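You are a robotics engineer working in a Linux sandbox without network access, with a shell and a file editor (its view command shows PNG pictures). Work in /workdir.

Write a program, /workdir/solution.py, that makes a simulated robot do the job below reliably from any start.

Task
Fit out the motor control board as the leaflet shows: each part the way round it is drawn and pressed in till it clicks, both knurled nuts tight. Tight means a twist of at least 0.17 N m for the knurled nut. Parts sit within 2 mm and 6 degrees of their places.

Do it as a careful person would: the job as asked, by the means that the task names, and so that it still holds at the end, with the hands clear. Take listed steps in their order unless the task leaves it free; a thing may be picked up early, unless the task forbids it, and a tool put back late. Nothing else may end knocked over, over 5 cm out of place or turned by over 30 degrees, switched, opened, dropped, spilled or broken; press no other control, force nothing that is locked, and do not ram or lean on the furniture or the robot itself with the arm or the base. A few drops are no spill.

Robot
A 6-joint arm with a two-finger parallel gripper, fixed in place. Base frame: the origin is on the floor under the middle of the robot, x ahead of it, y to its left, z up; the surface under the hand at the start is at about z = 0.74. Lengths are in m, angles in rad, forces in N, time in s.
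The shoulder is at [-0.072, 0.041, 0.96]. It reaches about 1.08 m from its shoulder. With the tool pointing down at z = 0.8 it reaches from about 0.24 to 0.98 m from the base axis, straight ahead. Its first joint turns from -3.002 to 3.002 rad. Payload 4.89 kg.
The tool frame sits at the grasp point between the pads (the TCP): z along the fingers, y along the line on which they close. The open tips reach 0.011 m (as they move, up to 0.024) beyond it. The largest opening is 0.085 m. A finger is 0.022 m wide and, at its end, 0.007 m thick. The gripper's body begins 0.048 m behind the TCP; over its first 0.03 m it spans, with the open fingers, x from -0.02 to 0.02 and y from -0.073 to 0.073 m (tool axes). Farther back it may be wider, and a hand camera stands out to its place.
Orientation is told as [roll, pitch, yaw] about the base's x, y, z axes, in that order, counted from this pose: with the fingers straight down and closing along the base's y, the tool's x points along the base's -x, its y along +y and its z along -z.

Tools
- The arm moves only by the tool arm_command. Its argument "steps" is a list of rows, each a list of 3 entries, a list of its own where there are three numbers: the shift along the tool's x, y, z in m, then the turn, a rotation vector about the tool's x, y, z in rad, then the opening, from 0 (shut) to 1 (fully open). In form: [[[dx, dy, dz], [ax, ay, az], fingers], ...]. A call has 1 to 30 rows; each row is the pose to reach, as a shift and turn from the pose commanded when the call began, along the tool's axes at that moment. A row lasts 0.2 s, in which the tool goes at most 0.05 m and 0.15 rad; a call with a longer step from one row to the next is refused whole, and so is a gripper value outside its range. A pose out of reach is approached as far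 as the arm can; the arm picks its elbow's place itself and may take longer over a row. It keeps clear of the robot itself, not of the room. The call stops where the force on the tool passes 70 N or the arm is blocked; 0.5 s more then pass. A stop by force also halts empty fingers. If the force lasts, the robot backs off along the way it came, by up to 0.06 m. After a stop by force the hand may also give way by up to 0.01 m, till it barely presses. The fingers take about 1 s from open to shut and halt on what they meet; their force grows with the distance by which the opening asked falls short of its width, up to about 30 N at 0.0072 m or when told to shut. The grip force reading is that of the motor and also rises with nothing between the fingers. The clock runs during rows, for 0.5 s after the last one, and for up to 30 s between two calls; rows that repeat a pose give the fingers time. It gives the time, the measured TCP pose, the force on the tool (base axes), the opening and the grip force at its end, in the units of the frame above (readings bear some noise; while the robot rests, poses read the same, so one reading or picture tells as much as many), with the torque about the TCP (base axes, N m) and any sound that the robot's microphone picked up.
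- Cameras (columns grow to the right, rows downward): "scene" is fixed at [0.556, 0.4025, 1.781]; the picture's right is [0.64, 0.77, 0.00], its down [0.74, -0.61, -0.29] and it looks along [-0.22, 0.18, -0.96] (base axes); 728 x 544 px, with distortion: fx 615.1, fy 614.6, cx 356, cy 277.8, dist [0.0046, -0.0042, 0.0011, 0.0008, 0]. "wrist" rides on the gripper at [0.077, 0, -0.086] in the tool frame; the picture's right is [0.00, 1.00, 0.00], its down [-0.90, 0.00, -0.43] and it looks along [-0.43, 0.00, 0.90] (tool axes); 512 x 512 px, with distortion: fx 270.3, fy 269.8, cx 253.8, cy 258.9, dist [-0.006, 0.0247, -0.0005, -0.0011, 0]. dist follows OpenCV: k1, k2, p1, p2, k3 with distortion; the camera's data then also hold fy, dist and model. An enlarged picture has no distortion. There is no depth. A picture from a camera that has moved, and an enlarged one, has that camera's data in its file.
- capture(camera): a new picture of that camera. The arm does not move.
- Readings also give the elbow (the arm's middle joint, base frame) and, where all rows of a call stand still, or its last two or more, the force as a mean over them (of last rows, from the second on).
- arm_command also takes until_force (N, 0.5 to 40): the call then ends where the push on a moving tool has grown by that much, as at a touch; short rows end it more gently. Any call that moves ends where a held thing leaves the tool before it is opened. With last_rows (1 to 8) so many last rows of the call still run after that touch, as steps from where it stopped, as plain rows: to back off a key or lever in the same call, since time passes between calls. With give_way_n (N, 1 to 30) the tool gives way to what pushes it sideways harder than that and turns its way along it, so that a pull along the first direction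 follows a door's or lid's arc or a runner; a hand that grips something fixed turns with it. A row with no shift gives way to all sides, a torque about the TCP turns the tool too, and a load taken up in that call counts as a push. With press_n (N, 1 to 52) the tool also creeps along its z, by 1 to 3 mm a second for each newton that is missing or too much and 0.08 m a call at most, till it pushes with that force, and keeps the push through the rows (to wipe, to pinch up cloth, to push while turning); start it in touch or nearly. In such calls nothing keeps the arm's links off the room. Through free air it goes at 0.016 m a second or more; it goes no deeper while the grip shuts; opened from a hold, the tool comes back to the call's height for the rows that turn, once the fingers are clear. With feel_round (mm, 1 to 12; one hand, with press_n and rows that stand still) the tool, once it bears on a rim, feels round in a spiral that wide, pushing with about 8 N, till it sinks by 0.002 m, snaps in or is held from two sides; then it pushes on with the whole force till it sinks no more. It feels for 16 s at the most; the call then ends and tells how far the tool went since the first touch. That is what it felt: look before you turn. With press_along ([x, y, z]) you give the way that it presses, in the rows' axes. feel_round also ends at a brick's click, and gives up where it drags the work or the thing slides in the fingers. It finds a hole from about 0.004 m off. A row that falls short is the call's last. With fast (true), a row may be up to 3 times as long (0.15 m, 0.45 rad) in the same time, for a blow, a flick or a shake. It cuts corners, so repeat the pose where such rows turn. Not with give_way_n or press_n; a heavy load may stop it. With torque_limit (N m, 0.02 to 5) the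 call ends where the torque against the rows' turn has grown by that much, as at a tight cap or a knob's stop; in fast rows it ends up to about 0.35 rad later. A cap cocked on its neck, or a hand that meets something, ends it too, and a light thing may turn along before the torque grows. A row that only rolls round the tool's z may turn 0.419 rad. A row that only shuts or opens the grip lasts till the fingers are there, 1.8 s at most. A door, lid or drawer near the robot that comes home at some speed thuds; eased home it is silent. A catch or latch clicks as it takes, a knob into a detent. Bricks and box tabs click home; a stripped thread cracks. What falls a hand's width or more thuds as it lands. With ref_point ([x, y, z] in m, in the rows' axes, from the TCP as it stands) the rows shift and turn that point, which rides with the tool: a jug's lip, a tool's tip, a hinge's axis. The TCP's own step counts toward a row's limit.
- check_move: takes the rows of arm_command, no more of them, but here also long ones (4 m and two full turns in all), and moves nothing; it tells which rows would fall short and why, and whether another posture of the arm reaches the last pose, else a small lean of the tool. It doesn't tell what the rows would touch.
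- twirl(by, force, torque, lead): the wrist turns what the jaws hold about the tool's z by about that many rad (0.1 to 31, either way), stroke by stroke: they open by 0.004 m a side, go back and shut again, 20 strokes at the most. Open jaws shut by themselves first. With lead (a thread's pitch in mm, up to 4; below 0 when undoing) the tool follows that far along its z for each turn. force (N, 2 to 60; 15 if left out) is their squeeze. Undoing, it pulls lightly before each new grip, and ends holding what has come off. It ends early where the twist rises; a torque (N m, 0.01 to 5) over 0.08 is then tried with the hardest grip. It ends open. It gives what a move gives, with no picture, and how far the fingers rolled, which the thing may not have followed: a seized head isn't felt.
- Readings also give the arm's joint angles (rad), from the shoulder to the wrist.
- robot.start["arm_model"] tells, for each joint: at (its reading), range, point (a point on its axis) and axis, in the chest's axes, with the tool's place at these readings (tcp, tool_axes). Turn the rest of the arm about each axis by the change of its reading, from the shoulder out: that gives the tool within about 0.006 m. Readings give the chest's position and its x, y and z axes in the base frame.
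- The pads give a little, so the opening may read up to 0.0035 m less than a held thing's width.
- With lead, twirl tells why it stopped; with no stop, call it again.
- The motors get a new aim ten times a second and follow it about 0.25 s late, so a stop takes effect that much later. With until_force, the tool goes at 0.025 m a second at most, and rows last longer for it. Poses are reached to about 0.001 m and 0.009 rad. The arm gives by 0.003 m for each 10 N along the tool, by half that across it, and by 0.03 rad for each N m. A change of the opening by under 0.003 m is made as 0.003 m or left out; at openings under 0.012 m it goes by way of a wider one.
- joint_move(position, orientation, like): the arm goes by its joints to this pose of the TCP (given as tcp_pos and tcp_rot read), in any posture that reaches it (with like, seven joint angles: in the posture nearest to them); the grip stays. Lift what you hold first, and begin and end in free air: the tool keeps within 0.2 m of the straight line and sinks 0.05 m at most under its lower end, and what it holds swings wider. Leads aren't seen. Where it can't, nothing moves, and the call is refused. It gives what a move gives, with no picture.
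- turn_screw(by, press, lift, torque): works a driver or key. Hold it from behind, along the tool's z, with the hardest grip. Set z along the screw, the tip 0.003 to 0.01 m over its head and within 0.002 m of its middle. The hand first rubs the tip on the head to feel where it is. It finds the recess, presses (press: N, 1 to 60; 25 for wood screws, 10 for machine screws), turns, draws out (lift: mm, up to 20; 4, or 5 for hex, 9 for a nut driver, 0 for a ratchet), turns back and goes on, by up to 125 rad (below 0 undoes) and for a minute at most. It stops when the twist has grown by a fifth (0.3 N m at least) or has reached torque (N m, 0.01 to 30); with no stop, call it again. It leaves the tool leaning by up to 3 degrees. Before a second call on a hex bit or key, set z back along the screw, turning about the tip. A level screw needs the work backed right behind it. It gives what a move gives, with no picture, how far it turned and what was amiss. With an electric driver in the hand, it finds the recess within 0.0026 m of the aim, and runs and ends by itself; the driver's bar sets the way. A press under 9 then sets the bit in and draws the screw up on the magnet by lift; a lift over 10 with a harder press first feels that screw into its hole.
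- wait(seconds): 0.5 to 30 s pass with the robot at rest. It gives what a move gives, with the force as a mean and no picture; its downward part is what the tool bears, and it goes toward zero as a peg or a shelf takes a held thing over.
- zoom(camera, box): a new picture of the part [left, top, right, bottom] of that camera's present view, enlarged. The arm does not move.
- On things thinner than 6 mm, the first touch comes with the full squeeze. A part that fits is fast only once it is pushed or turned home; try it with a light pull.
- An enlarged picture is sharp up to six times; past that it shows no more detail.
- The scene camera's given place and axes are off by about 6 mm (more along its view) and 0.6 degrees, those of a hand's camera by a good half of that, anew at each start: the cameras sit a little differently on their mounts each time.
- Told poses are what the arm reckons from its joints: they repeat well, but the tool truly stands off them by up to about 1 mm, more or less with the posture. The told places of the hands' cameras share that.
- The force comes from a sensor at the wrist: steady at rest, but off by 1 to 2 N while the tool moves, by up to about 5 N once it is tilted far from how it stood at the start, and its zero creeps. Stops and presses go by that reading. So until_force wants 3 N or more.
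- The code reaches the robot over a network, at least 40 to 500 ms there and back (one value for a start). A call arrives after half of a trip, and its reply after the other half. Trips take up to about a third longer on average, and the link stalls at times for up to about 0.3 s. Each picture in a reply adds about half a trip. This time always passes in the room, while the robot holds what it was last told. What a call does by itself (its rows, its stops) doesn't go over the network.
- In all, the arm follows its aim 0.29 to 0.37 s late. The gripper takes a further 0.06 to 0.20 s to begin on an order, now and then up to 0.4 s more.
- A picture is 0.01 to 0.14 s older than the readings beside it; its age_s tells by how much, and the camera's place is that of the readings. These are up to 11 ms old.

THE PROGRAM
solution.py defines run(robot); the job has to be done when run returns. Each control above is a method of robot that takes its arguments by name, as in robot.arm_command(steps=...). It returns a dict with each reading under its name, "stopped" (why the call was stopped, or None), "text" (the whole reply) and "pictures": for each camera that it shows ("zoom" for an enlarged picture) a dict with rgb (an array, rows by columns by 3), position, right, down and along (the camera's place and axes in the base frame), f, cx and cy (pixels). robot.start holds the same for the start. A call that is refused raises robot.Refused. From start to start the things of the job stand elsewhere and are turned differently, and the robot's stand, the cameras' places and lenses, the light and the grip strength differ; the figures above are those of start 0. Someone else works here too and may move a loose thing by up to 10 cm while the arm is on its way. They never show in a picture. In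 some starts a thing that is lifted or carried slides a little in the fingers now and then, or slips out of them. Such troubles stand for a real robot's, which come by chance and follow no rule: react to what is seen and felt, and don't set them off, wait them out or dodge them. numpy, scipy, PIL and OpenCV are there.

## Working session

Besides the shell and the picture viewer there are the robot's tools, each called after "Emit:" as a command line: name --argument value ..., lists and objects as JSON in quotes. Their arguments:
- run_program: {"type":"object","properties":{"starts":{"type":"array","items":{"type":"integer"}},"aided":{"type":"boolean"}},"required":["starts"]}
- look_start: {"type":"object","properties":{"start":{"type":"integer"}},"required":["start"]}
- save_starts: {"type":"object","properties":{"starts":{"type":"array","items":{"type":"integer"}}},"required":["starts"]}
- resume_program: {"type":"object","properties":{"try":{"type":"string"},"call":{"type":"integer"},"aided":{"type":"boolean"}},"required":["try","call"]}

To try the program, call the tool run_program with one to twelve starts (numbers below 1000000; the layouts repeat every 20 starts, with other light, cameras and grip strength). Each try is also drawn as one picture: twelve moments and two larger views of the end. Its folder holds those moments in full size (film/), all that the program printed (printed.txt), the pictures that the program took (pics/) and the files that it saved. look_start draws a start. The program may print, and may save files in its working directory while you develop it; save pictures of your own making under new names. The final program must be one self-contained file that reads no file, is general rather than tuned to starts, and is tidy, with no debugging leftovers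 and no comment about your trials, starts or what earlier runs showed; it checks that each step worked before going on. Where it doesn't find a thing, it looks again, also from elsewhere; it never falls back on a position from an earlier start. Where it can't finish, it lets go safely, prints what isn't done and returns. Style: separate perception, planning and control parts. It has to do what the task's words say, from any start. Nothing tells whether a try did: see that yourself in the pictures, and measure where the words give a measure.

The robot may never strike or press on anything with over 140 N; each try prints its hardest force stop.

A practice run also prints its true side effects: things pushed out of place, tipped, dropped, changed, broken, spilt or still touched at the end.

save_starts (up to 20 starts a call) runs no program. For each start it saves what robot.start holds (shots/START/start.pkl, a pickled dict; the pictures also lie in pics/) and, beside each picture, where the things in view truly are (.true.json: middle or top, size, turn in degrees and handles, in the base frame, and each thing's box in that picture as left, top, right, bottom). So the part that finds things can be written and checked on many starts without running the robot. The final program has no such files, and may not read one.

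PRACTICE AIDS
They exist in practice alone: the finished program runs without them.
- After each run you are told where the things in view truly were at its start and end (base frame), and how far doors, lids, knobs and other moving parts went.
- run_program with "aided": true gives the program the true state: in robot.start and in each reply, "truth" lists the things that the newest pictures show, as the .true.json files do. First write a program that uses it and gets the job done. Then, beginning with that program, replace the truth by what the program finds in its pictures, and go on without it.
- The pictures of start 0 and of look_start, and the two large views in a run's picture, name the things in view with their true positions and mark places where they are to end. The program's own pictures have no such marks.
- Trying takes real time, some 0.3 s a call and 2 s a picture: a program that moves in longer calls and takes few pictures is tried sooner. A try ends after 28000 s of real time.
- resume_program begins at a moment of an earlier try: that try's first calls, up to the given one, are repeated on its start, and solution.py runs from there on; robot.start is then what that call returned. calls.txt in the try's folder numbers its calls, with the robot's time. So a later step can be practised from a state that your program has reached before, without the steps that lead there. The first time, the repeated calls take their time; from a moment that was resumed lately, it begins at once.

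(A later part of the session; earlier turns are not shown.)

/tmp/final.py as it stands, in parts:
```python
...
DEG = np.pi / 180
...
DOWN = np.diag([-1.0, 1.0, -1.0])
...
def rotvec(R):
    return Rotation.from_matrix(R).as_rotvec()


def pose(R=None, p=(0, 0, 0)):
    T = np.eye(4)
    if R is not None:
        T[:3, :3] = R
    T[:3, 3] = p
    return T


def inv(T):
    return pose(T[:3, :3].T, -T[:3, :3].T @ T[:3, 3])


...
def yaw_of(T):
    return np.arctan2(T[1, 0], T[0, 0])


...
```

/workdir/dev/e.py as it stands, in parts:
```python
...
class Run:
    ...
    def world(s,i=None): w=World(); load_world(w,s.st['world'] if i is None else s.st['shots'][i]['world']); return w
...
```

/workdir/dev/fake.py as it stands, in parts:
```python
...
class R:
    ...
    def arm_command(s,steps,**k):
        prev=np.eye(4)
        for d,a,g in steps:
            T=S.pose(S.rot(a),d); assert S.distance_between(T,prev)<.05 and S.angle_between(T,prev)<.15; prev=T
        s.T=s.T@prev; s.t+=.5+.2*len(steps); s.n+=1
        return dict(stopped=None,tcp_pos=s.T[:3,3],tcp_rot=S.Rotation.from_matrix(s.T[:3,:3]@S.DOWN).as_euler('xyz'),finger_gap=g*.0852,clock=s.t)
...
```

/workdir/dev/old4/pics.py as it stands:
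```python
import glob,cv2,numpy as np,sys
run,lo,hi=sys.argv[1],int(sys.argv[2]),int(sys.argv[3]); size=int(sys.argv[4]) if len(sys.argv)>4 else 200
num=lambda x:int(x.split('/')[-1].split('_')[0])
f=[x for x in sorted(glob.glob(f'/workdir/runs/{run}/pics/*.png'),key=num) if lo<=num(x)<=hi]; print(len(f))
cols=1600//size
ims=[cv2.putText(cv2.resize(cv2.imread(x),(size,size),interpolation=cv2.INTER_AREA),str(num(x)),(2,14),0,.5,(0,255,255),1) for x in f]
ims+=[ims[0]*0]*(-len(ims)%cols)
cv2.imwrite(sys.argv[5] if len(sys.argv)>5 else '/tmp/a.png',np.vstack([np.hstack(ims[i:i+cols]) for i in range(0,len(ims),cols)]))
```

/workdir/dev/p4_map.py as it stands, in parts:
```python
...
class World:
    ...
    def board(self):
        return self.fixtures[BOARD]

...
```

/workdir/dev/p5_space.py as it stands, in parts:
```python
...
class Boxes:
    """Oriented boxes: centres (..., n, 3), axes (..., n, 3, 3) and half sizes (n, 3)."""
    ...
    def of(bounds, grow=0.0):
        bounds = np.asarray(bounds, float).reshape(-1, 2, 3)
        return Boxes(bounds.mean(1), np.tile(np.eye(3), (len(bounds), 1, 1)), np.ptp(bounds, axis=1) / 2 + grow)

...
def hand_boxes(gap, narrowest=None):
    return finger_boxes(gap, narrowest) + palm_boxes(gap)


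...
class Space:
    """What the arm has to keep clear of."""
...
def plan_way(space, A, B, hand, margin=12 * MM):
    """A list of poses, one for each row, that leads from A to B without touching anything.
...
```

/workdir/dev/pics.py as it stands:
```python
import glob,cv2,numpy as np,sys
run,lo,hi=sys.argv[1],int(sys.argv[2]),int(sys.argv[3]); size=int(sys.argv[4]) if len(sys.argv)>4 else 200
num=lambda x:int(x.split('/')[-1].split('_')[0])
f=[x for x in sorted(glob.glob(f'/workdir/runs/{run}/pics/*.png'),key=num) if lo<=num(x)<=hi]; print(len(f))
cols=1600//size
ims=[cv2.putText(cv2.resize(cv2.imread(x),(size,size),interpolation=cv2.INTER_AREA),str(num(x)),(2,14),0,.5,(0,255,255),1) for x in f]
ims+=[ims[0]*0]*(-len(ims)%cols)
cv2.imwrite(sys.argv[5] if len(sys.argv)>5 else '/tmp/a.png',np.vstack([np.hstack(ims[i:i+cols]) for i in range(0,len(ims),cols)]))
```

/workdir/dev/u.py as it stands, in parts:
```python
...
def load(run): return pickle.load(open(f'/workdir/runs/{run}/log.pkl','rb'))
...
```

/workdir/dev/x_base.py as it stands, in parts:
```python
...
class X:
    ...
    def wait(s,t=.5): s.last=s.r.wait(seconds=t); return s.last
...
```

```bash
cd /workdir/dev; python3 pics.py 031_start115 600 760 320; python3 - <<'E'
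import json,glob,os,numpy as np
num=lambda f:int(os.path.basename(f).split('_')[0])
for f in sorted(glob.glob('/workdir/runs/031_start115/pics/*_zoom.json'),key=num):
    if 600<num(f)<760:
        j=json.load(open(f)); print(num(f),np.round(j['position'],3).tolist(),np.round(j['along'],2).tolist(),np.round(j['right'],2).tolist())
E
```

```text
54
604 [0.571, 0.609, 0.916] [-0.37, -0.74, -0.57] [0.89, -0.45, 0.01]
606 [0.42, 0.513, 0.915] [0.51, -0.39, -0.76] [0.6, 0.8, -0.0]
608 [0.58, 0.426, 0.915] [0.2, 0.38, -0.9] [-0.89, 0.45, -0.0]
610 [0.528, 0.494, 0.99] [0.19, 0.39, -0.9] [-0.89, 0.45, 0.0]
612 [0.442, 0.383, 0.915] [0.3, 0.58, -0.76] [-0.89, 0.45, -0.0]
614 [0.595, 0.477, 0.915] [-0.52, 0.39, -0.76] [-0.6, -0.8, 0.0]
617 [0.435, 0.563, 0.916] [-0.08, -0.64, -0.76] [0.99, -0.12, 0.0]
619 [0.522, 0.492, 0.92] [0.33, 0.26, -0.91] [-0.6, 0.8, 0.01]
621 [0.521, 0.49, 0.874] [0.34, 0.26, -0.9] [-0.6, 0.8, 0.01]
625 [0.521, 0.49, 0.903] [0.35, 0.26, -0.9] [-0.6, 0.8, -0.0]
627 [0.503, 0.245, 0.896] [0.22, -0.37, -0.9] [0.87, 0.5, 0.0]
639 [0.56, 0.148, 0.937] [-0.21, 0.36, -0.91] [0.87, 0.5, -0.0]
641 [0.56, 0.147, 0.892] [-0.21, 0.37, -0.91] [0.87, 0.5, 0.0]
645 [0.56, 0.148, 0.922] [-0.22, 0.37, -0.9] [0.86, 0.5, -0.0]
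647 [0.477, 0.296, 0.826] [0.45, -0.79, -0.42] [0.87, 0.49, -0.0]
657 [0.608, 0.214, 0.918] [-0.38, -0.21, -0.9] [0.5, -0.87, -0.01]
659 [0.607, 0.216, 0.873] [-0.38, -0.21, -0.9] [0.5, -0.87, -0.01]
664 [0.606, 0.216, 0.903] [-0.37, -0.21, -0.91] [0.5, -0.87, -0.0]
666 [0.692, 0.404, 0.934] [-0.28, -0.34, -0.9] [0.75, -0.66, 0.01]
669 [0.692, 0.403, 0.888] [-0.28, -0.35, -0.9] [0.75, -0.66, 0.02]
686 [0.69, 0.402, 0.92] [-0.28, -0.34, -0.9] [0.76, -0.65, 0.02]
689 [0.553, 0.572, 0.874] [-0.41, -0.72, -0.56] [0.87, -0.49, -0.01]
691 [0.552, 0.571, 0.83] [-0.4, -0.72, -0.57] [0.87, -0.49, -0.0]
695 [0.552, 0.571, 0.86] [-0.4, -0.72, -0.57] [0.87, -0.49, -0.0]
699 [0.438, 0.206, 0.99] [0.24, 0.36, -0.9] [-0.82, 0.57, 0.0]
701 [0.437, 0.2, 1.07] [0.24, 0.36, -0.9] [-0.82, 0.57, 0.0]
704 [0.492, 0.323, 1.05] [-0.09, -0.14, -0.99] [-0.83, 0.56, -0.0]
706 [0.498, 0.332, 1.047] [-0.09, -0.13, -0.99] [-0.82, 0.57, -0.0]
708 [0.378, 0.125, 1.048] [0.37, 0.54, -0.76] [-0.83, 0.56, 0.0]
710 [0.578, 0.282, 1.17] [0.24, 0.35, -0.9] [-0.82, 0.57, 0.0]
712 [0.885, 0.051, 1.17] [-0.03, 0.43, -0.9] [-1.0, -0.09, -0.01]
714 [0.556, 0.637, 1.171] [-0.31, 0.3, -0.9] [-0.7, -0.71, 0.0]
716 [0.421, 0.494, 1.169] [-0.31, 0.3, -0.9] [-0.71, -0.71, 0.0]
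718 [0.74, 0.502, 1.168] [-0.09, 0.1, -0.99] [-0.7, -0.71, -0.0]
720 [0.778, 0.015, 1.17] [-0.1, 0.09, -0.99] [-0.7, -0.71, 0.0]
722 [0.947, 0.002, 1.169] [-0.09, 0.09, -0.99] [-0.7, -0.71, 0.0]
724 [0.938, 0.27, 1.169] [-0.11, 0.06, -0.99] [-0.42, -0.91, -0.0]
726 [0.531, 0.228, 1.171] [-0.12, 0.05, -0.99] [-0.42, -0.91, 0.01]
728 [0.609, 0.326, 0.914] [-0.12, 0.06, -0.99] [-0.42, -0.91, -0.0]
730 [0.786, 0.295, 0.916] [-0.59, 0.27, -0.76] [-0.42, -0.91, -0.0]
733 [0.721, 0.462, 0.916] [-0.37, -0.54, -0.76] [0.82, -0.57, 0.0]
735 [0.81, 0.448, 0.885] [-0.47, -0.68, -0.56] [0.82, -0.57, -0.0]
737 [0.635, 0.477, 0.885] [0.36, -0.75, -0.56] [0.9, 0.43, 0.0]
739 [0.659, 0.458, 0.916] [0.35, -0.74, -0.57] [0.9, 0.43, -0.0]
741 [0.815, 0.373, 0.914] [-0.53, -0.38, -0.76] [0.58, -0.81, -0.0]
743 [0.729, 0.269, 0.915] [-0.07, -0.11, -0.99] [0.82, -0.57, 0.0]
746 [0.584, 0.318, 0.885] [0.82, -0.07, -0.56] [0.08, 1.0, 0.0]
748 [0.733, 0.505, 0.886] [0.08, -0.82, -0.57] [1.0, 0.1, 0.0]
750 [0.74, 0.43, 1.169] [0.04, -0.43, -0.9] [1.0, 0.1, -0.0]
752 [0.778, 0.029, 1.169] [0.04, -0.43, -0.9] [1.0, 0.1, -0.0]
754 [0.376, 0.406, 1.167] [0.04, -0.43, -0.9] [1.0, 0.09, 0.0]
756 [0.431, 0.729, 1.169] [0.04, -0.43, -0.9] [1.0, 0.1, 0.0]
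758 [0.722, 0.711, 1.169] [-0.07, -0.11, -0.99] [0.82, -0.57, 0.0]
```

View /tmp/a.png

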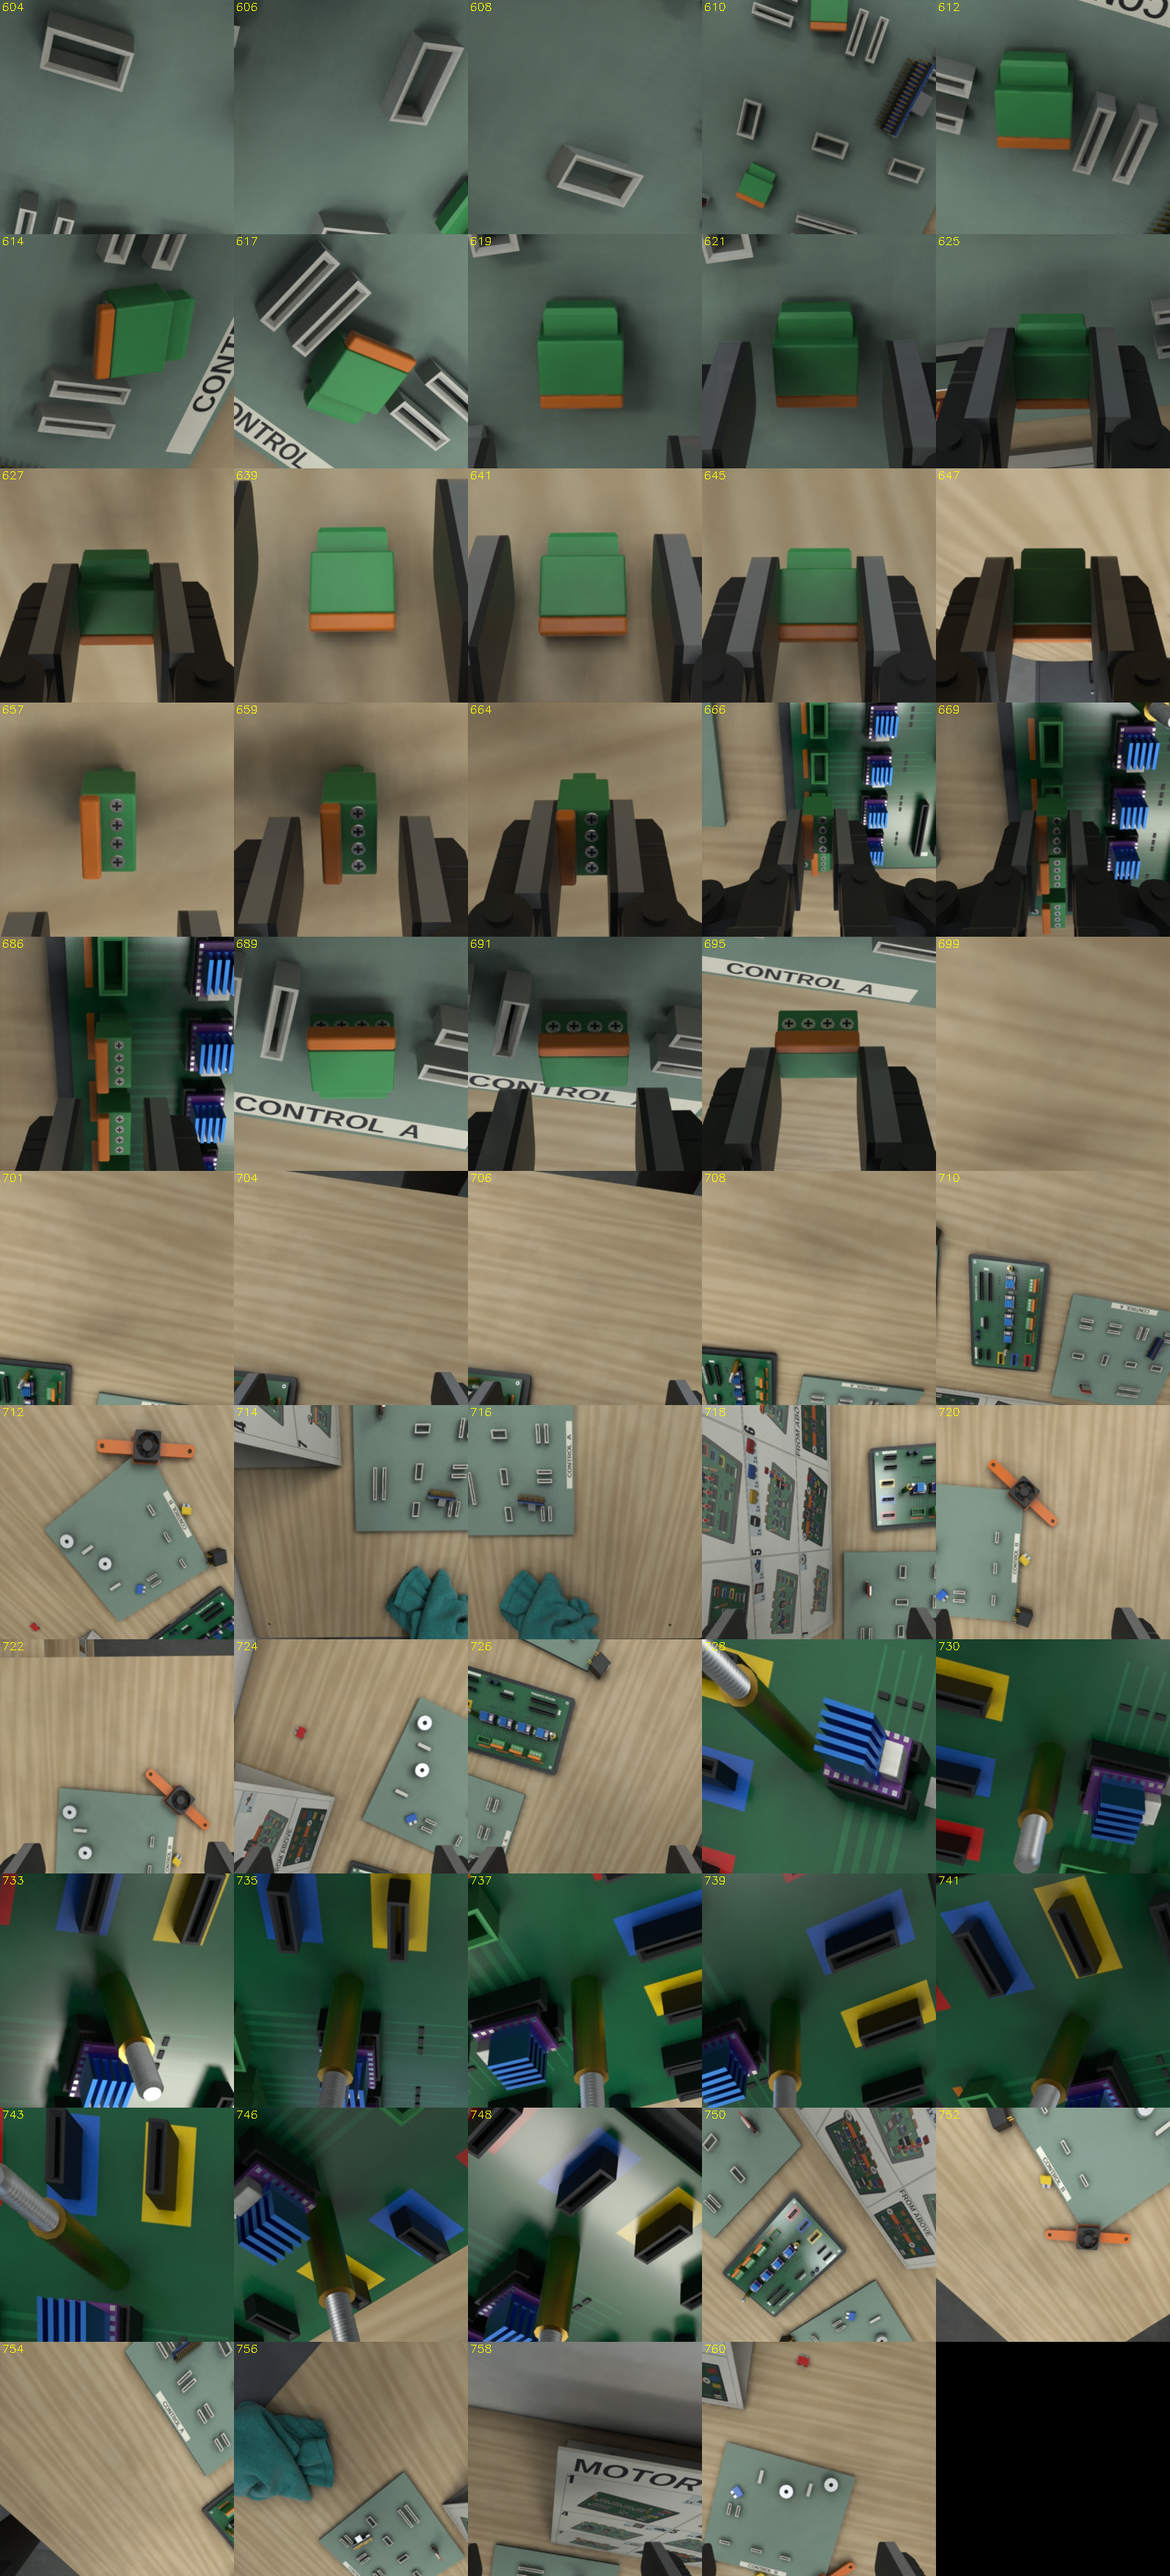

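```bash
cd /workdir/dev; cat t_plan2.py; echo ------; cat t_world.py; echo -----; cat e.py; echo ----; cat dbg.py; echo; cat pb_run.py; cat xf.py; cat final.py; cat mk.sh
```

```text
import sys; A=sys.argv[1:]; sys.argv=sys.argv[:1]
exec(open('/workdir/dev/t_plan.py').read())
import re
for n in A:
    r=Run(n); first=next(int(re.match(r'\[p(\d+)',l)[1]) for l in open(r.dir+'/notes.txt') if '====' in l)
    w=r.world(first); w.spots=r.st['spots']; tool=pose(DOWN,[.5,.3,1.]); out=[]; T0=time.time(); N=0
    if n.endswith('35'): w.fixtures[LEAFLET].T=w.board.T@flat_pose([.1781,.03187,0],-93.3*DEG)
    for num in range(len(PLACES)):
        l,k,tool=fit_place(w,num,tool); out.append(l); N+=k
    print(n,'%d moves %.0fs'%(N,time.time()-T0),' '.join(l for l in out if 'NO' in l or 'RELOC' in l or 'SLOW' in l or (l[:4] in ('yell','blue','red:'))),flush=True)
------

@dataclass(eq=False)
class Thing:
    kind: Kind
    T: np.ndarray
    doubt: float = 0.0

class World:
    def __init__(s): s.table=.74; s.clutter=Boxes.of([]); s.all=[]
    def things(s): return s.all
-----
import os,sys; os.chdir('/workdir/dev'); sys.path.insert(0,'/workdir/dev')
from d import *
ex(open('/workdir/dev/base.txt').read()+' dbg t_dev',globals())
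np.set_printoptions(precision=2,suppress=True,linewidth=170)
class Run:
    def __init__(s,name):
        s.dir=glob.glob(f'/workdir/runs/{name}*')[0] if not os.path.exists(f'/workdir/runs/{name}') else f'/workdir/runs/{name}'; s.st=pickle.load(open(s.dir+'/state.pkl','rb')); s.files=sorted(glob.glob(s.dir+'/pics/*_zoom.png'),key=lambda f:int(os.path.basename(f).split('_')[0])); s.n=len(s.st['shots']); s.files=s.files[len(s.files)-s.n:]
        s.mount,s.gains=s.st['mount'],s.st['gains']
    def shot(s,i): d=s.st['shots'][i]; return Shot(np.array(Image.open(s.files[i]).convert('RGB')),d['tool'],d['lens'],d['gap'])
    def world(s,i=None): w=World(); load_world(w,s.st['world'] if i is None else s.st['shots'][i]['world']); return w
    def view(s,i,known=None): return Eyes.view(s,s.shot(i),s.world(i).known() if known is None else known)
    def point(s,i): return s.st['shots'][i]['point']
----


import pickle, time, sys, traceback, resource
def last_error():
    e = sys.exc_info()[1]
    return str(e) if isinstance(e, Trouble) else 'ERROR ' + traceback.format_exc()
np.set_printoptions(precision=1, suppress=True, linewidth=200)
DBG = dict(shots=[], arm=None)
def fmt(a):
    if isinstance(a, Fit): return 'fit(s%.2f c%.2f e%.2f sh%.2f %s tilt %.0f)' % (a.score, a.colour, a.edges, a.shown, a.T[:3, 3] * 1e3, np.arccos(np.clip(a.T[2, 2], -1, 1)) / DEG)
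    if isinstance(a, np.ndarray): return str(a * 1e3)
    if isinstance(a, tuple): return ' '.join(fmt(x) for x in a)
    if isinstance(a, float): return '%.2f' % a
    return str(a)
def note(*a):
    print('[p%d c%d t%.0f]' % (len(DBG['shots']), DBG.get('calls', 0), DBG['arm'].reading['clock'] if DBG['arm'] else 0), fmt(a), *(['peak MB', resource.getrusage(0).ru_maxrss // 1024] if a[0] == '====' else []), flush=True, file=DBG.get('notes'))
_shoot = Eyes.shoot
def shoot(self, point, radius):
    s = _shoot(self, point, radius); DBG['shots'].append(dict(tool=s.tool, lens=s.lens, gap=s.gap, point=point, radius=radius, world=dump_world(self.world))); return s
Eyes.shoot = shoot
ALLK = {k.name: k for k in [*PART_KINDS, BOARD, *MATS, LEAFLET]}
def dump_world(w):
    return dict(table=w.table, fixtures=[(t.kind.name, t.T.copy(), t.doubt) for t in w.fixtures.values()], loose=[(t.kind.name, t.T.copy(), t.doubt) for t in w.loose], seated=dict(w.seated), clutter=(w.clutter.centre, w.clutter.axes, w.clutter.half))
def load_world(w, d):
    w.table = d['table']; w.fixtures = {ALLK[n]: Thing(ALLK[n], T, x) for n, T, x in d['fixtures']}; w.loose = [Thing(ALLK[n], T, x) for n, T, x in d['loose']]; w.seated = dict(d['seated']); w.clutter = Boxes(*d['clutter'])
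class Counted:
    def __init__(s, robot): s.r = robot; s.start = robot.start; s.Refused = robot.Refused; s.log = open('texts.txt', 'w'); DBG['notes'] = open('notes.txt', 'w'); DBG['shots'] = []; DBG['calls'] = 0
    def __getattr__(s, name):
        def call(**k):
            r = getattr(s.r, name)(**k); DBG['calls'] = DBG.get('calls', 0) + 1
            if name not in ('zoom', 'capture'): s.log.write('%d %s %s rows %d | %s\n' % (DBG['calls'], name, {a: b for a, b in k.items() if a != 'steps'}, len(k.get('steps', ())), r['text'].replace('\n', ' / '))); s.log.flush()
            return r
        return call
def save_state(eyes, world):
    pickle.dump(dict(shots=DBG['shots'], mount=eyes.mount, gains=eyes.gains, world=dump_world(world), lens=eyes.lens, spots=getattr(world, 'spots', None)), open('state.pkl', 'wb'))



def run(robot):
    job = Job(robot)
    try:
        job.look_round()
        job.fit_parts()
    except (*MISHAPS, Stuck) as trouble:
        print(f"Stopped, since {trouble}.")
    job.withdraw()
    undone = job.undone()
    print(f"Not fitted: {', '.join(undone)}." if undone else "All parts are home and both nuts are tight.")

_run=run; _init=Job.__init__
def _i(self,robot): _init(self,robot); DBG['arm']=self.arm; DBG['job']=self
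Job.__init__=_i
def run(robot):
    t0=time.time()
    try: _run(Counted(robot))
    finally:
        job=DBG['job']; save_state(job.eyes,job.world); print('pics',len(DBG['shots']),'real',int(time.time()-t0),'cpu',int(time.process_time()),'peak MB',resource.getrusage(0).ru_maxrss//1024)
import re, ast, sys, symtable, builtins
src=''.join(open(f'/workdir/dev/{f}.py').read() for f in open('/workdir/dev/base.txt').read().split()+['pb_run'])
src='\n'.join(l for l in src.split('\n') if not l.strip().startswith('note('))
src=re.sub(r'\n{4,}','\n\n\n',src)
src=re.sub(r'([^\n])\n\n(class |def |@|# =====+\n# )',r'\1\n\n\n\2',src)
src=re.sub(r'(# =====+)\n\n\n(class |def |@)',r'\1\n\n\2',src)
tree=ast.parse(src)
names={}
for n in ast.walk(tree):
    if isinstance(n,ast.Name) and isinstance(n.ctx,ast.Load): names[n.id]=names.get(n.id,0)+1
    if isinstance(n,ast.Attribute) and isinstance(n.ctx,ast.Load): names[n.attr]=names.get(n.attr,0)+1
top=symtable.symtable(src,'s','exec')
G={s.get_name() for s in top.get_symbols() if s.is_assigned() or s.is_imported()}
print('unused globals',[g for g in G if g not in names])
def walk(t):
    yield t
    for c in t.get_children(): yield from walk(c)
for t in walk(top):
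    for s in t.get_symbols():
        n=s.get_name()
        if s.is_global() and s.is_referenced() and n not in G and not hasattr(builtins,n): print('undefined',n,t.get_name())
for fn in ast.walk(tree):
    if isinstance(fn,ast.FunctionDef):
        st={n.id for n in ast.walk(fn) if isinstance(n,ast.Name) and isinstance(n.ctx,ast.Store)}|{a.arg for a in fn.args.args}
        ld={n.id for n in ast.walk(fn) if isinstance(n,ast.Name) and isinstance(n.ctx,ast.Load)}
        u=st-ld-{'_','self'}
        if u: print('unused local',fn.name,u)
        if fn.name not in names and not fn.name.startswith('__'): print('unused def',fn.name)
st={n.attr for n in ast.walk(tree) if isinstance(n,ast.Attribute) and isinstance(n.ctx,ast.Store)}
print('unused attrs',[a for a in st if a not in names])
print('lines',src.count('\n'),'longest',max(map(len,src.split('\n'))))
open(sys.argv[1] if len(sys.argv)>1 else '/workdir/solution.py','w').write(src)
#!/bin/bash
cd /workdir/dev; for f in "$@"; do cat $f.py; done > /workdir/solution.py
```

```bash
cd /workdir; grep -l "slipped" runs/02[1-4]*/printed.txt runs/014*/printed.txt runs/020*/printed.txt | tr '\n' ' '; ls runs/024_start84; grep -n -B3 -A3 "slipped" runs/024_start84/notes.txt | cut -c1-260 | head -60; head -c 1500 runs/024_start84/texts.txt
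```

```text
runs/024_start76/printed.txt runs/024_start84/printed.txt runs/024_start95/printed.txt calls.txt
film
film.png
notes.txt
pics
printed.txt
solution.py
state.pkl
texts.txt
72-[p85 c233 t526] gripped 11.90 12.00 [-0.2 -0.2  0.1]
73-[p86 c235 t528]   steady fit(s5.55 c2.22 e0.95 sh0.79 [556.3 237.2 786.5] tilt 0)
74-[p86 c235 t528] watch [0.  0.  0.1] [-0.1 -0.2 -0.1]
75:[p86 c236 t531] TROUBLE the part slipped from the fingers
76-[p92 c249 t550] inspect [820.4 296.  754.6] 3 None
77-[p94 c254 t567] inspect [820.4 296.  754.6] 3 None
78-[p97 c260 t578] nothing at [784.4 220.  754.6]
2 arm_command {} rows 11 | clock: 5.3 / tcp_pos: [0.6986, 0.2802, 1.0809] / tcp_rot: [0.0, 0.002, 0.0] / contact_force: [-0.4, -0.2, -0.5] / mean force: [0.07, 0.06, 0.07] / wrist_torque: [0.02, -0.05, -0.01] / finger_gap: 0.0853 / grasp_force: 0.1 / joint angles: [0.22, 0.471, 0.0, 1.14, 1.611, 1.571, 0.22] / elbow: [0.247, 0.049, 1.3391] / joints allow a turn about the tool's z of: [2.793, -3.142] / chest position: [0.0001, -0.0001, 0.9603] / chest axes: [[1.0, 0.0, 0.0], [0.0, 1.0, 0.0], [0.0, 0.0, 1.0]]
4 arm_command {} rows 11 | clock: 8.6 / tcp_pos: [0.8102, -0.0707, 1.0821] / tcp_rot: [0.0, 0.0, 0.0] / contact_force: [-0.5, 0.5, 0.1] / mean force: [-0.11, -0.18, 0.12] / wrist_torque: [-0.07, -0.07, 0.0] / finger_gap: 0.0853 / grasp_force: 0.0 / joint angles: [-0.272, 0.63, 0.0, 0.888, 1.517, 1.571, -0.272] / elbow: [0.3031, -0.061, 1.304] / joints allow a turn about the tool's z of: [3.316, -2.793] / chest position: [0.0001, -0.0001, 0.9603] / chest axes: [[1.0, -0.0001, 0.0], [0.0001, 1.0, 0.0], [0.0, 0.0, 1.0]]
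6 arm_command {} rows 16 | clock: 12.8 / tcp_pos: [0.7105, 0.5512, 1.0594] / tcp_rot: [-0.005, 0.307, -1.396] / contact_force: [0.3, -1.2, -0.6] / mean force: [0.11, -0.15, -0.39] / wrist_torque: [0.21, 0.05, -0.01] / finger_gap: 0.0853 / grasp_force: 0.0 / joint angles: [0.461, 0.848, 0.0, 0.62, 1.552, 1.276, 1.869] / elbow: [0.3421, 0.1481, 1.2411] / joints allow a turn about the tool's z of: [1.047, -4.887] / chest position: [0.0001, -0.0001, 0.9603] / ches
```

```bash
cd /workdir/dev; cat t_plan.py; grep -E "^23[4-8] " ../runs/024_start84/texts.txt | cut -c1-420; cat d.py t_dev.py
```

```text
exec(open('/workdir/dev/e.py').read())
from scipy.spatial import ConvexHull
EMB=pickle.load(open('embedded.pkl','rb'))
def way(w,A,B,boxes,tag,without=()):
    t0=time.time(); p=plan_way(Space(w),A,B,boxes)
    if p is None:
        sp=Space(w); print('      NO WAY',tag,A[:3,3],B[:3,3],'lean %.0f %.0f'%(lean_of(A)/DEG,lean_of(B)/DEG),'room',sp.room([A,B],boxes,.03)*1e3,*arm_posture(np.array([A,B]))[0],arm_posture(np.array([A,B]))[2]*1e3); return ''
    h=max(T[2,3] for T in p)-w.table
    return (' %s^%.0f'%(tag,h*1e3) if h>.15 else '')+(' SLOW%.0f'%(time.time()-t0) if time.time()-t0>2 else '')
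def stable(kind):
    P=kind.shape.corners; H=ConvexHull(P); c=np.average(kind.shape.boxes.mean(1),0,np.prod(np.ptp(kind.shape.boxes,axis=1),1)); out=[]
    for eq in np.unique(np.round(H.equations,5),axis=0):
        n,d=eq[:3],eq[3]; q=c-(c@n+d)*n
        m=(H.equations[:,:3]@q+H.equations[:,3]); oth=H.equations[:,:3]@n<.9999
        if m.max()<2e-5 and not any(n@o>.98 for o in out): out.append(unit(n))
    return out
def fall(kind,T,w):
    d=-T[2,:3]; S=stable(kind); S=[x for x in S if x@d<.8 or True]; 
    flat=[np.array(x[0],float) for x in kind.rests]; n=max(flat+[x for x in S if x@d>.9],key=lambda x:unit(x)@d)
    R=turn_onto(T[:3,:3]@unit(n),-EZ)@T[:3,:3]; m=apply(T,kind.shape.middle); U=pose(R,m-R@kind.shape.middle)
    return shifted(U,EZ*(w.table-apply(U,kind.shape.corners)[:,2].min()))
def fit_place(w,num,tool):
    kind,place=PLACES[num]; line_=kind.name.split()[0][:4]+':'; n=0
    for k in range(6):
        ps=[(MovePlanner(w,t,place),t) for t in w.loose if t.kind is kind]; t0=time.time()
        opts=[(p.plan(),t) for p,t in ps]; opts=[o for o in opts if o[0]] or [o for o in [(p.relocate(),t) for p,t in ps] if o[0]]
        if not opts:
            t=ps[0][1]; w.loose.remove(t); w.seated[num]=place; return line_+' NO PLAN %s down %s'%(t.middle,-t.T[2,:3]),n,tool
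        m,t=min(opts,key=lambda o:o[0].cost); a,b=t.T@m.hold,m.goal.T@m.hold; n+=1
        line_+='[%s%.0f>%.0f%s c%.1f'%('' if m.opening-m.width>.009 else '!'*(1+(m.opening-m.width<.005)),np.sign(a[2,0])*lean_of(a)/DEG,np.sign(b[2,0])*lean_of(b)/DEG,'H' if m.goal.fixture and m.goal.turns_left==0 else {3:' RELOC',4:' RELOC-TIP'}.get(m.goal.turns_left,''),m.cost-6*(1+m.goal.turns_left))
        if time.time()-t0>4: line_+=' T%.0f'%(time.time()-t0)
        line_+=way(w,tool,shifted(a,m.back*STAND_OFF),hand_boxes(m.opening),'to'); w.loose.remove(t)
        line_+=way(w,shifted(a,LIFT*EZ),shifted(b,(HOVER if m.goal.fixture else LIFT)*EZ),hand_boxes(m.width)+Boxes.of(kind.shape.boxes).at(inv(m.hold)),'carry')+']'
        tool=shifted(b,LIFT*EZ)
        if m.goal.turns_left<0: w.seated[num]=inv(w.board.T)@m.goal.T; return line_,n,tool
        w.add(kind,fall(kind,m.goal.T,w) if m.goal.turns_left==TIPPED else m.goal.T)
    return line_+' NO END',n,tool
def layout(s):
    w=World(); load_world(w,EMB[s]['world']); w.spots=EMB[s]['spots']; L=w.loose; w.loose=[]
    for t in L: w.add(t.kind,t.T@pose(p=(0,1.93*MM*(t.kind is RADIO),0)))
    return w
if __name__=='__main__' and sys.argv[1:]:
  for s in map(int,sys.argv[1:]):
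    w=layout(s); tool=pose(DOWN,[.5,.3,1.]); out=[]; T0=time.time(); N=0
    for num in range(len(PLACES)):
        l,n,tool=fit_place(w,num,tool); out.append(l); N+=n
    print(s,'%d moves %.0fs'%(N,time.time()-T0),' '.join(l for l in out if 'NO' in l or 'RELOC' in l or 'SLOW' in l or (l[:4] in ('yell','blue','red:','radi'))),flush=True)
234 arm_command {} rows 10 | clock: 528.5 / tcp_pos: [0.5559, 0.2374, 0.8165] / tcp_rot: [0.002, 0.007, 0.53] / contact_force: [-0.1, 0.2, -0.4] / wrist_torque: [-0.06, -0.01, -0.01] / finger_gap: 0.0119 / grasp_force: 27.5 / joint angles: [0.201, 0.415, 0.0, 1.988, 2.395, 1.573, -0.33] / elbow: [0.226, 0.0411, 1.349] / joints allow a turn about the tool's z of: [3.316, -2.618] / chest position: [0.0001, -0.0001, 0.9
236 arm_command {} rows 10 | clock: 530.9 / tcp_pos: [0.7123, 0.2759, 0.8587] / tcp_rot: [0.0, 0.007, 0.068] / contact_force: [0.0, 0.0, 0.1] / wrist_torque: [-0.02, 0.0, 0.0] / finger_gap: 0.0 / grasp_force: 22.3 / joint angles: [0.209, 0.653, 0.0, 1.443, 2.089, 1.571, 0.141] / elbow: [0.3109, 0.0609, 1.298] / joints allow a turn about the tool's z of: [2.793, -3.142] / chest position: [0.0001, -0.0001, 0.9603] / ch
237 arm_command {} rows 3 | clock: 533.5 / tcp_pos: [0.7124, 0.276, 0.8589] / tcp_rot: [0.0, 0.003, 0.068] / contact_force: [0.0, 0.1, 0.2] / mean force: [-0.07, -0.01, 0.33] / wrist_torque: [-0.06, 0.0, -0.01] / finger_gap: 0.0853 / grasp_force: 0.0 / joint angles: [0.209, 0.651, 0.0, 1.445, 2.093, 1.571, 0.141] / elbow: [0.3099, 0.0609, 1.298] / joints allow a turn about the tool's z of: [2.793, -3.142] / chest pos
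238 arm_command {} rows 4 | clock: 535.0 / tcp_pos: [0.7704, 0.281, 0.9026] / tcp_rot: [-0.002, -0.002, 0.068] / contact_force: [-0.4, -0.1, -0.1] / mean force: [-0.02, 0.14, 0.19] / wrist_torque: [-0.01, -0.05, 0.0] / finger_gap: 0.0853 / grasp_force: 0.1 / joint angles: [0.201, 0.728, 0.0, 1.187, 1.916, 1.573, 0.133] / elbow: [0.3359, 0.0629, 1.277] / joints allow a turn about the tool's z of: [2.793, -3.142] / che
import glob,json,time,sys
from u import *
def ex(names,g):
    for f in names.split(): exec(compile(open(f'/workdir/dev/{f}.py').read(),f,'exec'),g)
def load9(run):
    log,tr=pickle.load(open(f'/workdir/runs/{run}/log.pkl','rb'))
    fs=sorted(glob.glob(f'/workdir/runs/{run}/pics/*_zoom.png')); assert len(fs)==len(log)
    for l,f in zip(log,fs): l['file']=f
    return log,tr
def rgb(l): return np.array(Image.open(l['file']).convert('RGB'))
np.set_printoptions(precision=2,suppress=True,linewidth=170)
from u import *
def camT(pic):
    C=np.c_[pic['right'],pic['down'],pic['along']]; U,_,V=np.linalg.svd(C); return pose(U@V,pic['position'])
def mkview(pic,X=np.eye(4),gain=1): return View(pic['rgb'].astype(np.float32)*np.float32(gain),camT(pic)@X,pic['f'],pic['cx'],pic['cy'])
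def overlay(shape,T,view,rad=None,size=500,g=.7,pixel=None,more=()):
    c=apply(T,shape.middle); rad=rad or shape.radius*1.2
    v=view.around(c,rad,pixel or 1e-5); k=size/max(v.size)
    im=gam(np.clip(cv2.resize(v.rgb,None,fx=k,fy=k,interpolation=cv2.INTER_CUBIC),0,255),g)
    for s,t in [(shape,T),*more]:
        e=Edges(s,t,v)
        for u in (v.project(e.points)+.5)*k-.5: cv2.circle(im,(int(round(u[0]*16)),int(round(u[1]*16))),14,(255,0,255),-1,cv2.LINE_AA,4)
    return im
def tune(build,P,free,groups,pixel,rounds=4,width=1.5,pri=3.):
    """groups: list of (pose, [views]); every view gets its own shift, every group its own pose"""
    P=dict(P); P0=dict(P); st=[[T.copy(),np.zeros((len(V),3))] for T,V in groups]
    for it in range(rounds):
        S=Shape(build(P)); D=[(Shape(build({**P,k:P[k]+.01})).quads-S.quads)/.01 for k in free]
        m=len(free); Hs=np.eye(m)/pri**2; gs=-np.array([P[k]-P0[k] for k in free])/pri**2
        for s,(T,V) in zip(st,groups):
            f=refine(S,s[0],V,[pixel],slips=s[1],slack=.5*MM); s[0],s[1]=f.T,f.slips
            n=m+6+3*len(V); H=np.zeros((n,n)); g=np.zeros(n); H[m+6:,m+6:]=np.eye(n-m-6)/(.5*MM)**2; g[m+6:]=-s[1].ravel()/(.5*MM)**2
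            H[m:m+6,m:m+6]+=np.eye(6)
            piv=apply(f.T,S.middle)
            for k,v in enumerate(V):
                e=Edges(S,shifted(f.T,f.slips[k]),v.around(piv,S.radius+9*pixel,pixel))
                if len(e.points)<5: continue
                J=np.zeros((len(e.points),n)); J[:,m:m+6]=e.slopes(piv); J[:,m+6+3*k:m+9+3*k]=J[:,m:m+3]
                fa,ed,sh=e.source
                for j,d in enumerate(D):
                    J[:,j]=np.sum(((d[fa,ed]*(1-sh[:,None])+d[fa,(ed+1)%4]*sh[:,None])@f.T[:3,:3].T)*J[:,m:m+3],1)
                o,w=e.pull(np.zeros(len(J)),width); w=w*.3
                H+=(J*w[:,None]).T@J; g+=J.T@(w*o)*(1+.8/width**2)
            K=H[:m,m:]@np.linalg.inv(H[m:,m:]); Hs+=H[:m,:m]-K@H[m:,:m]; gs+=g[:m]-K@g[m:]
        x=np.linalg.solve(Hs,gs)
        for k,d in zip(free,x): P[k]+=d
    sd=np.sqrt(np.diag(np.linalg.inv(Hs)))
    print(' '.join(f'{k}={P[k]:.2f}'+(f'(±{s:.1f})' if s>.1 else '') for k,s in zip(free,sd)))
    return P,st
```

```bash
cd /workdir; for f in $(grep -l "left the tool" runs/*/texts.txt); do grep -H "left the tool" $f | sed -E 's/runs\/([^/]*)\/texts.txt:([0-9]+) arm_command (\{[^}]*\}) rows ([0-9]+).*clock: ([0-9.]+) \/ tcp_pos: (\[[^]]*\]) \/ tcp_rot: (\[[^]]*\]).*/\1 \2 \3 \4 \5 \6 \7/' ; done
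```

```text
013_start16 54 {} 17 99.7 [0.3036, 0.569, 0.7929] [0.117, 0.853, -0.407]
016_start7 103 {} 30 178.3 [0.6488, -0.0635, 0.8092] [0.363, -0.516, 0.719]
017_start10 60 {} 18 118.3 [0.2985, 0.5702, 0.826] [0.007, 0.002, -1.529]
017_start10 352 {} 4 644.5 [0.2471, 0.7287, 0.8096] [-0.007, -0.019, 1.559]
017_start10 452 {} 24 820.1 [0.2801, 0.55, 0.8103] [-0.166, -0.691, -0.323]
017_start10 571 {} 10 1031.1 [0.1229, 0.7641, 0.8291] [0.008, 0.006, 0.0]
020_start16 204 {} 25 442.3 [0.5546, 0.6016, 0.8083] [0.374, 0.723, -0.502]
020_start16 225 {} 22 484.3 [0.5134, 0.6311, 0.8178] [0.588, 0.112, 0.66]
020_start16 242 {} 10 519.2 [0.5292, 0.6862, 0.8192] [0.0, 0.347, 0.14]
020_start16 282 {} 22 604.8 [0.4505, 0.6221, 0.8218] [0.544, -0.105, 0.667]
021_start20 197 {} 4 524.2 [0.2508, 0.694, 0.809] [-0.005, 0.005, 3.138]
021_start20 482 {} 12 1136.3 [0.2532, 0.614, 0.8544] [-0.004, -0.025, 2.173]
021_start20 827 {} 17 1806.2 [0.4148, 0.5807, 0.8136] [-0.003, -0.04, 0.999]
021_start20 915 {} 25 1985.5 [0.4289, 0.6895, 0.8411] [0.0, -0.03, 1.871]
021_start22 1058 {} 30 2183.8 [0.645, 0.4249, 0.8677] [-0.003, 0.062, -0.92]
021_start25 152 {'until_force': 5} 12 389.3 [0.5865, 0.1991, 0.7801] [0.042, 0.862, 0.546]
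021_start25 491 {} 12 1064.8 [0.6464, 0.308, 0.839] [-0.01, -0.007, -0.417]
021_start29 570 {} 10 1244.4 [0.5792, 0.4351, 0.8551] [0.005, -0.005, 2.353]
021_start29 585 {} 3 1275.5 [0.5494, 0.4879, 0.7746] [0.002, 0.002, 0.579]
021_start29 722 {} 30 1541.2 [0.6107, 0.2105, 0.8131] [0.594, -0.351, -0.159]
021_start29 981 {} 30 2204.0 [0.5785, 0.4036, 0.8614] [-0.003, 0.033, -1.045]
021_start29 2681 {} 18 5201.9 [0.5363, 0.2642, 0.823] [0.003, -0.019, 0.848]
021_start29 3025 {} 10 6076.9 [0.6707, 0.3109, 0.8591] [0.007, 0.03, -2.074]
021_start31 794 {} 30 1531.3 [0.6569, -0.455, 0.8909] [0.0, 0.0, -2.316]
021_start38 210 {} 15 493.1 [0.4576, 0.2914, 0.8028] [0.0, 1.052, 2.636]
021_start38 737 {} 30 1489.0 [0.585, 0.1893, 0.8122] [0.028, -0.004, 0.67]
021_start38 794 {} 18 1596.0 [0.5515, 0.1006, 0.8249] [0.581, 0.494, -2.058]
021_start38 895 {} 30 1789.7 [0.5763, 0.093, 0.8179] [0.003, -0.01, -2.325]
021_start38 993 {} 3 1999.6 [0.5824, 0.0659, 0.7863] [-0.058, -0.491, -1.493]
022_start44 154 {'until_force': 5} 12 404.4 [0.5706, 0.216, 0.783] [0.06, 0.859, -1.029]
022_start44 616 {} 30 1288.3 [0.7401, 0.5178, 0.8202] [0.059, 0.032, -1.361]
022_start44 870 {} 25 1754.6 [0.7337, 0.1861, 0.8591] [-0.387, 0.244, -0.908]
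022_start46 787 {} 7 1768.6 [0.492, 0.382, 0.805] [-0.002, 0.002, -0.363]
022_start49 301 {} 12 700.3 [0.6418, 0.3393, 0.8478] [-0.01, 0.002, -0.787]
022_start49 660 {} 12 1359.4 [0.5706, 0.3524, 0.8591] [-0.012, 0.009, 2.353]
022_start49 830 {} 25 1683.6 [0.7126, 0.2227, 0.836] [0.016, 0.005, 0.462]
022_start49 851 {} 18 1719.7 [0.7041, 0.2059, 0.8183] [0.271, -0.105, -1.787]
022_start50 809 {} 6 1788.8 [0.3965, 0.706, 0.8491] [0.012, -0.014, -0.005]
023_start49 716 {} 10 1412.6 [0.7125, 0.1781, 0.798] [0.007, 0.012, -0.784]
023_start49 771 {} 21 1513.0 [0.7447, 0.2748, 0.909] [0.002, 0.747, -1.571]
023_start49 789 {} 3 1547.7 [0.7539, 0.3364, 0.7635] [0.01, -0.007, 0.738]
023_start63 442 {} 23 905.8 [0.5755, 0.308, 0.8075] [-0.646, 0.41, 0.293]
023_start63 728 {} 30 1441.0 [0.6348, 0.2592, 0.8303] [-0.004, -0.003, -0.75]
023_start63 1008 {} 10 1905.6 [0.652, -0.1093, 0.8163] [0.0, 0.005, -3.103]
024_start71 741 {'until_force': 5} 14 1434.2 [0.4782, -0.2405, 0.7897] [0.002, 0.005, 0.969]
024_start76 216 {} 10 488.6 [0.2976, 0.6699, 0.8334] [-0.005, 0.0, 0.475]
024_start84 236 {} 10 530.9 [0.7123, 0.2759, 0.8587] [0.0, 0.007, 0.068]
024_start95 726 {} 18 1392.0 [0.7535, 0.2046, 0.8258] [0.12, 0.232, 1.901]
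030_start3 194 {} 30 461.2 [0.4827, 0.2081, 0.8726] [-0.084, -0.024, 0.201]
030_start9 253 {} 10 566.1 [0.5036, 0.1526, 0.777] [0.002, -0.803, 1.185]
```

```bash
cd /workdir/dev; mkdir -p old5; cp p*.py old5/; cat > t_c84.py <<'E'
exec(open('/workdir/dev/e.py').read())
r=Run('024_start84'); sh=r.st['shots'][85]; w=r.world(85)
A=sh['tool']; B=pose(Rotation.from_euler('xyz',[0,0.005,0.068]).as_matrix()@DOWN,[0.7123,0.2759,0.8587])
print(A[:3,3],sh['gap'],w.table)
way=plan_way(Space(w),A,B,hand_boxes(.012)+Boxes.of([[-.01,-.008,0.0],[.01,.008,.04]]))+[B]
for T in way: print(T[:3,3]*1e3)
local=inv(A)@np.array(way)
pickle.dump([[T[:3,3].tolist(),rotvec(T[:3,:3]).tolist()] for T in local],open('/tmp/c84.pkl','wb'))
print(w.board.T[:3,3],yaw_of(w.board.T)/DEG)
E
OMP_NUM_THREADS=1 python3 t_c84.py; sed -n 60,76p ../runs/024_start84/notes.txt | cut -c1-200; sed -n 228,238p ../runs/024_start84/calls.txt
```

```text
[0.56 0.24 0.82] 0.0119 0.7396428146319135
[556.08 236.96 859.64]
[556.08 236.96 859.64]
[595.13 246.7  859.41]
[634.19 256.43 859.17]
[673.24 266.17 858.94]
[712.3 275.9 858.7]
[712.3 275.9 858.7]
[712.3 275.9 858.7]
[0.75 0.27 0.74] 4.129363786910858
[p79 c210 t478] ==== 1 motor driver lean -48 50 left 0 False 12.00 22.00 9.46 peak MB 357
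[p80 c212 t481] sight fit(s6.41 c2.30 e0.96 sh1.12 [555.1 242.  748.4] tilt 98) [-0.2  0.6  0.6] 0.61 -3.58
[p81 c214 t486] sight fit(s5.74 c1.91 e0.95 sh1.01 [555.1 241.8 748.6] tilt 99) [ 0.1 -0.1  0.2] 0.08 -3.40
[p81 c216 t490] gripped 11.90 12.00 [ 2.1 -3.4  0.1]
[p82 c218 t493]   steady fit(s5.09 c1.82 e0.92 sh0.76 [555.3 242.3 788. ] tilt 98)
[p82 c218 t493] watch [ 0.2 -0.4  0.4] [ 2.3 -0.3  0.1]
[p83 c220 t497]   steady fit(s5.11 c2.02 e0.89 sh0.76 [559.  236.8 785.1] tilt 0)
[p83 c220 t497] watch [0.  0.  0.1] [0.  0.1 0. ]
[p83 c224 t506] down False 0.24 [ 0.1 -0.3  1.1]
[p83 c227 t511] ==== 1 motor driver lean -0 -0 left -1 True 12.00 22.00 0.45 peak MB 357
[p84 c229 t517] sight fit(s5.70 c2.29 e0.91 sh0.90 [556.4 237.3 745.8] tilt 0) [-1.4  0.2  0.1] 0.34 -3.70
[p85 c231 t521] sight fit(s5.78 c2.29 e0.93 sh0.90 [556.3 237.  745.9] tilt 0) [-0.  -0.3  0. ] 0.34 -3.07
[p85 c233 t526] gripped 11.90 12.00 [-0.2 -0.2  0.1]
[p86 c235 t528]   steady fit(s5.55 c2.22 e0.95 sh0.79 [556.3 237.2 786.5] tilt 0)
[p86 c235 t528] watch [0.  0.  0.1] [-0.1 -0.2 -0.1]
[p86 c236 t531] TROUBLE the part slipped from the fingers
[p92 c249 t550] inspect [820.4 296.  754.6] 3 None
228 517.1 s arm_command
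229 517.3 s zoom
230 521.4 s arm_command
231 521.6 s zoom
232 523.9 s arm_command
233 525.7 s arm_command
234 528.5 s arm_command
235 528.6 s zoom
236 530.9 s arm_command
237 533.5 s arm_command
238 535.0 s arm_command
```

```bash
cd /workdir/dev; cat > mk84.py <<'E'
import pickle,sys
rows=pickle.load(open('/tmp/c84.pkl','rb')); rows=rows[:1]+rows+rows[-1:]
open('/workdir/solution.py','w').write(f'''
import numpy as np
ROWS={rows!r}
OPEN={float(sys.argv[1])}; LOW={float(sys.argv[2])}; SIDE={float(sys.argv[3])}
def run(robot):
    steps=[[[p[0],p[1]+SIDE*min(k,4)/4,p[2]+LOW],r,OPEN/85.2] for k,(p,r) in enumerate(ROWS)]
    r=robot.arm_command(steps=steps)
    print(r['stopped'],r['tcp_pos'],r['finger_gap'],r['grasp_force'],r.get('heard'))
    r=robot.wait(seconds=2); print(r.get('heard'),r['finger_gap'])
''')
E
python3 mk84.py 0 0 0
```

```text
(no output)
```

Emit:
resume_program --try "024_start84" --call 235

```text
start 84: the program ran to its end; ended at 534 s after 2 calls; force stops 0; side effects: none; picture: runs/032_start84/film.png
truly, at the start (base frame, m): control board chassis middle [0.749, 0.274, 0.771], turned 4.0 degrees; fan bridge middle [0.834, -0.085, 0.755], turned -150.0 degrees; motor driver middle [0.647, 0.635, 0.751], turned -30.0 degrees; terminal block middle [0.619, 0.394, 0.746], turned -124.0 degrees; motor driver middle [0.635, 0.561, 0.751], turned -66.0 degrees; terminal block middle [0.783, 0.583, 0.754], turned 145.0 degrees; motor driver middle [0.704, 0.376, 0.748], turned 83.0 degrees; terminal block middle [0.832, 0.544, 0.754], turned -32.0 degrees; motor driver middle [0.706, 0.519, 0.756], turned 109.0 degrees; terminal block middle [0.83, 0.431, 0.754], turned 7.0 degrees; flat fuse middle [0.653, 0.075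, 0.742], turned 68.0 degrees; flat fuse middle [0.683, 0.121, 0.746], turned -91.0 degrees; flat fuse middle [0.718, -0.056, 0.75], turned 75.0 degrees; relay middle [0.861, 0.107, 0.761], turned 54.0 degrees; processor card middle [0.866, 0.576, 0.761], turned -90.0 degrees; radio card middle [0.865, 0.475, 0.768], turned -90.0 degrees
truly, at the end (base frame, m): control board chassis middle [0.749, 0.274, 0.771], turned 4.0 degrees; fan bridge middle [0.834, -0.085, 0.755], turned -150.0 degrees; motor driver middle [0.647, 0.635, 0.751], turned -30.0 degrees; terminal block middle [0.619, 0.394, 0.746], turned -124.0 degrees; motor driver middle [0.635, 0.561, 0.751], turned -66.0 degrees; terminal block middle [0.783, 0.583, 0.754], turned 145.0 degrees; motor driver middle [0.681, 0.275, 0.767], turned 4.0 degrees; terminal block middle [0.832, 0.544, 0.754], turned -32.0 degrees; motor driver middle [0.625, 0.301, 0.75], turned -114.0 degrees; terminal block middle [0.83, 0.431, 0.754], turned 8.0 degrees; flat fuse middle [0.683, 0.121, 0.746], turned -91.0 degrees; flat fuse middle [0.718, -0.056, 0.75], turned 75.0 degrees; relay middle [0.861, 0.107, 0.761], turned 54.0 degrees; processor card middle [0.866, 0.576, 0.761], turned -90.0 degrees; radio card middle [0.865, 0.475, 0.768], turned -90.0 degrees; knurled nut middle [0.918, 0.009, 0.749], turned -52.0 degrees
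stopped in row 8: the held thing left the tool; the commanded pose is now the measured one [0.711, 0.2757, 0.8575] 0.0 22.5 None
None 0.0
```

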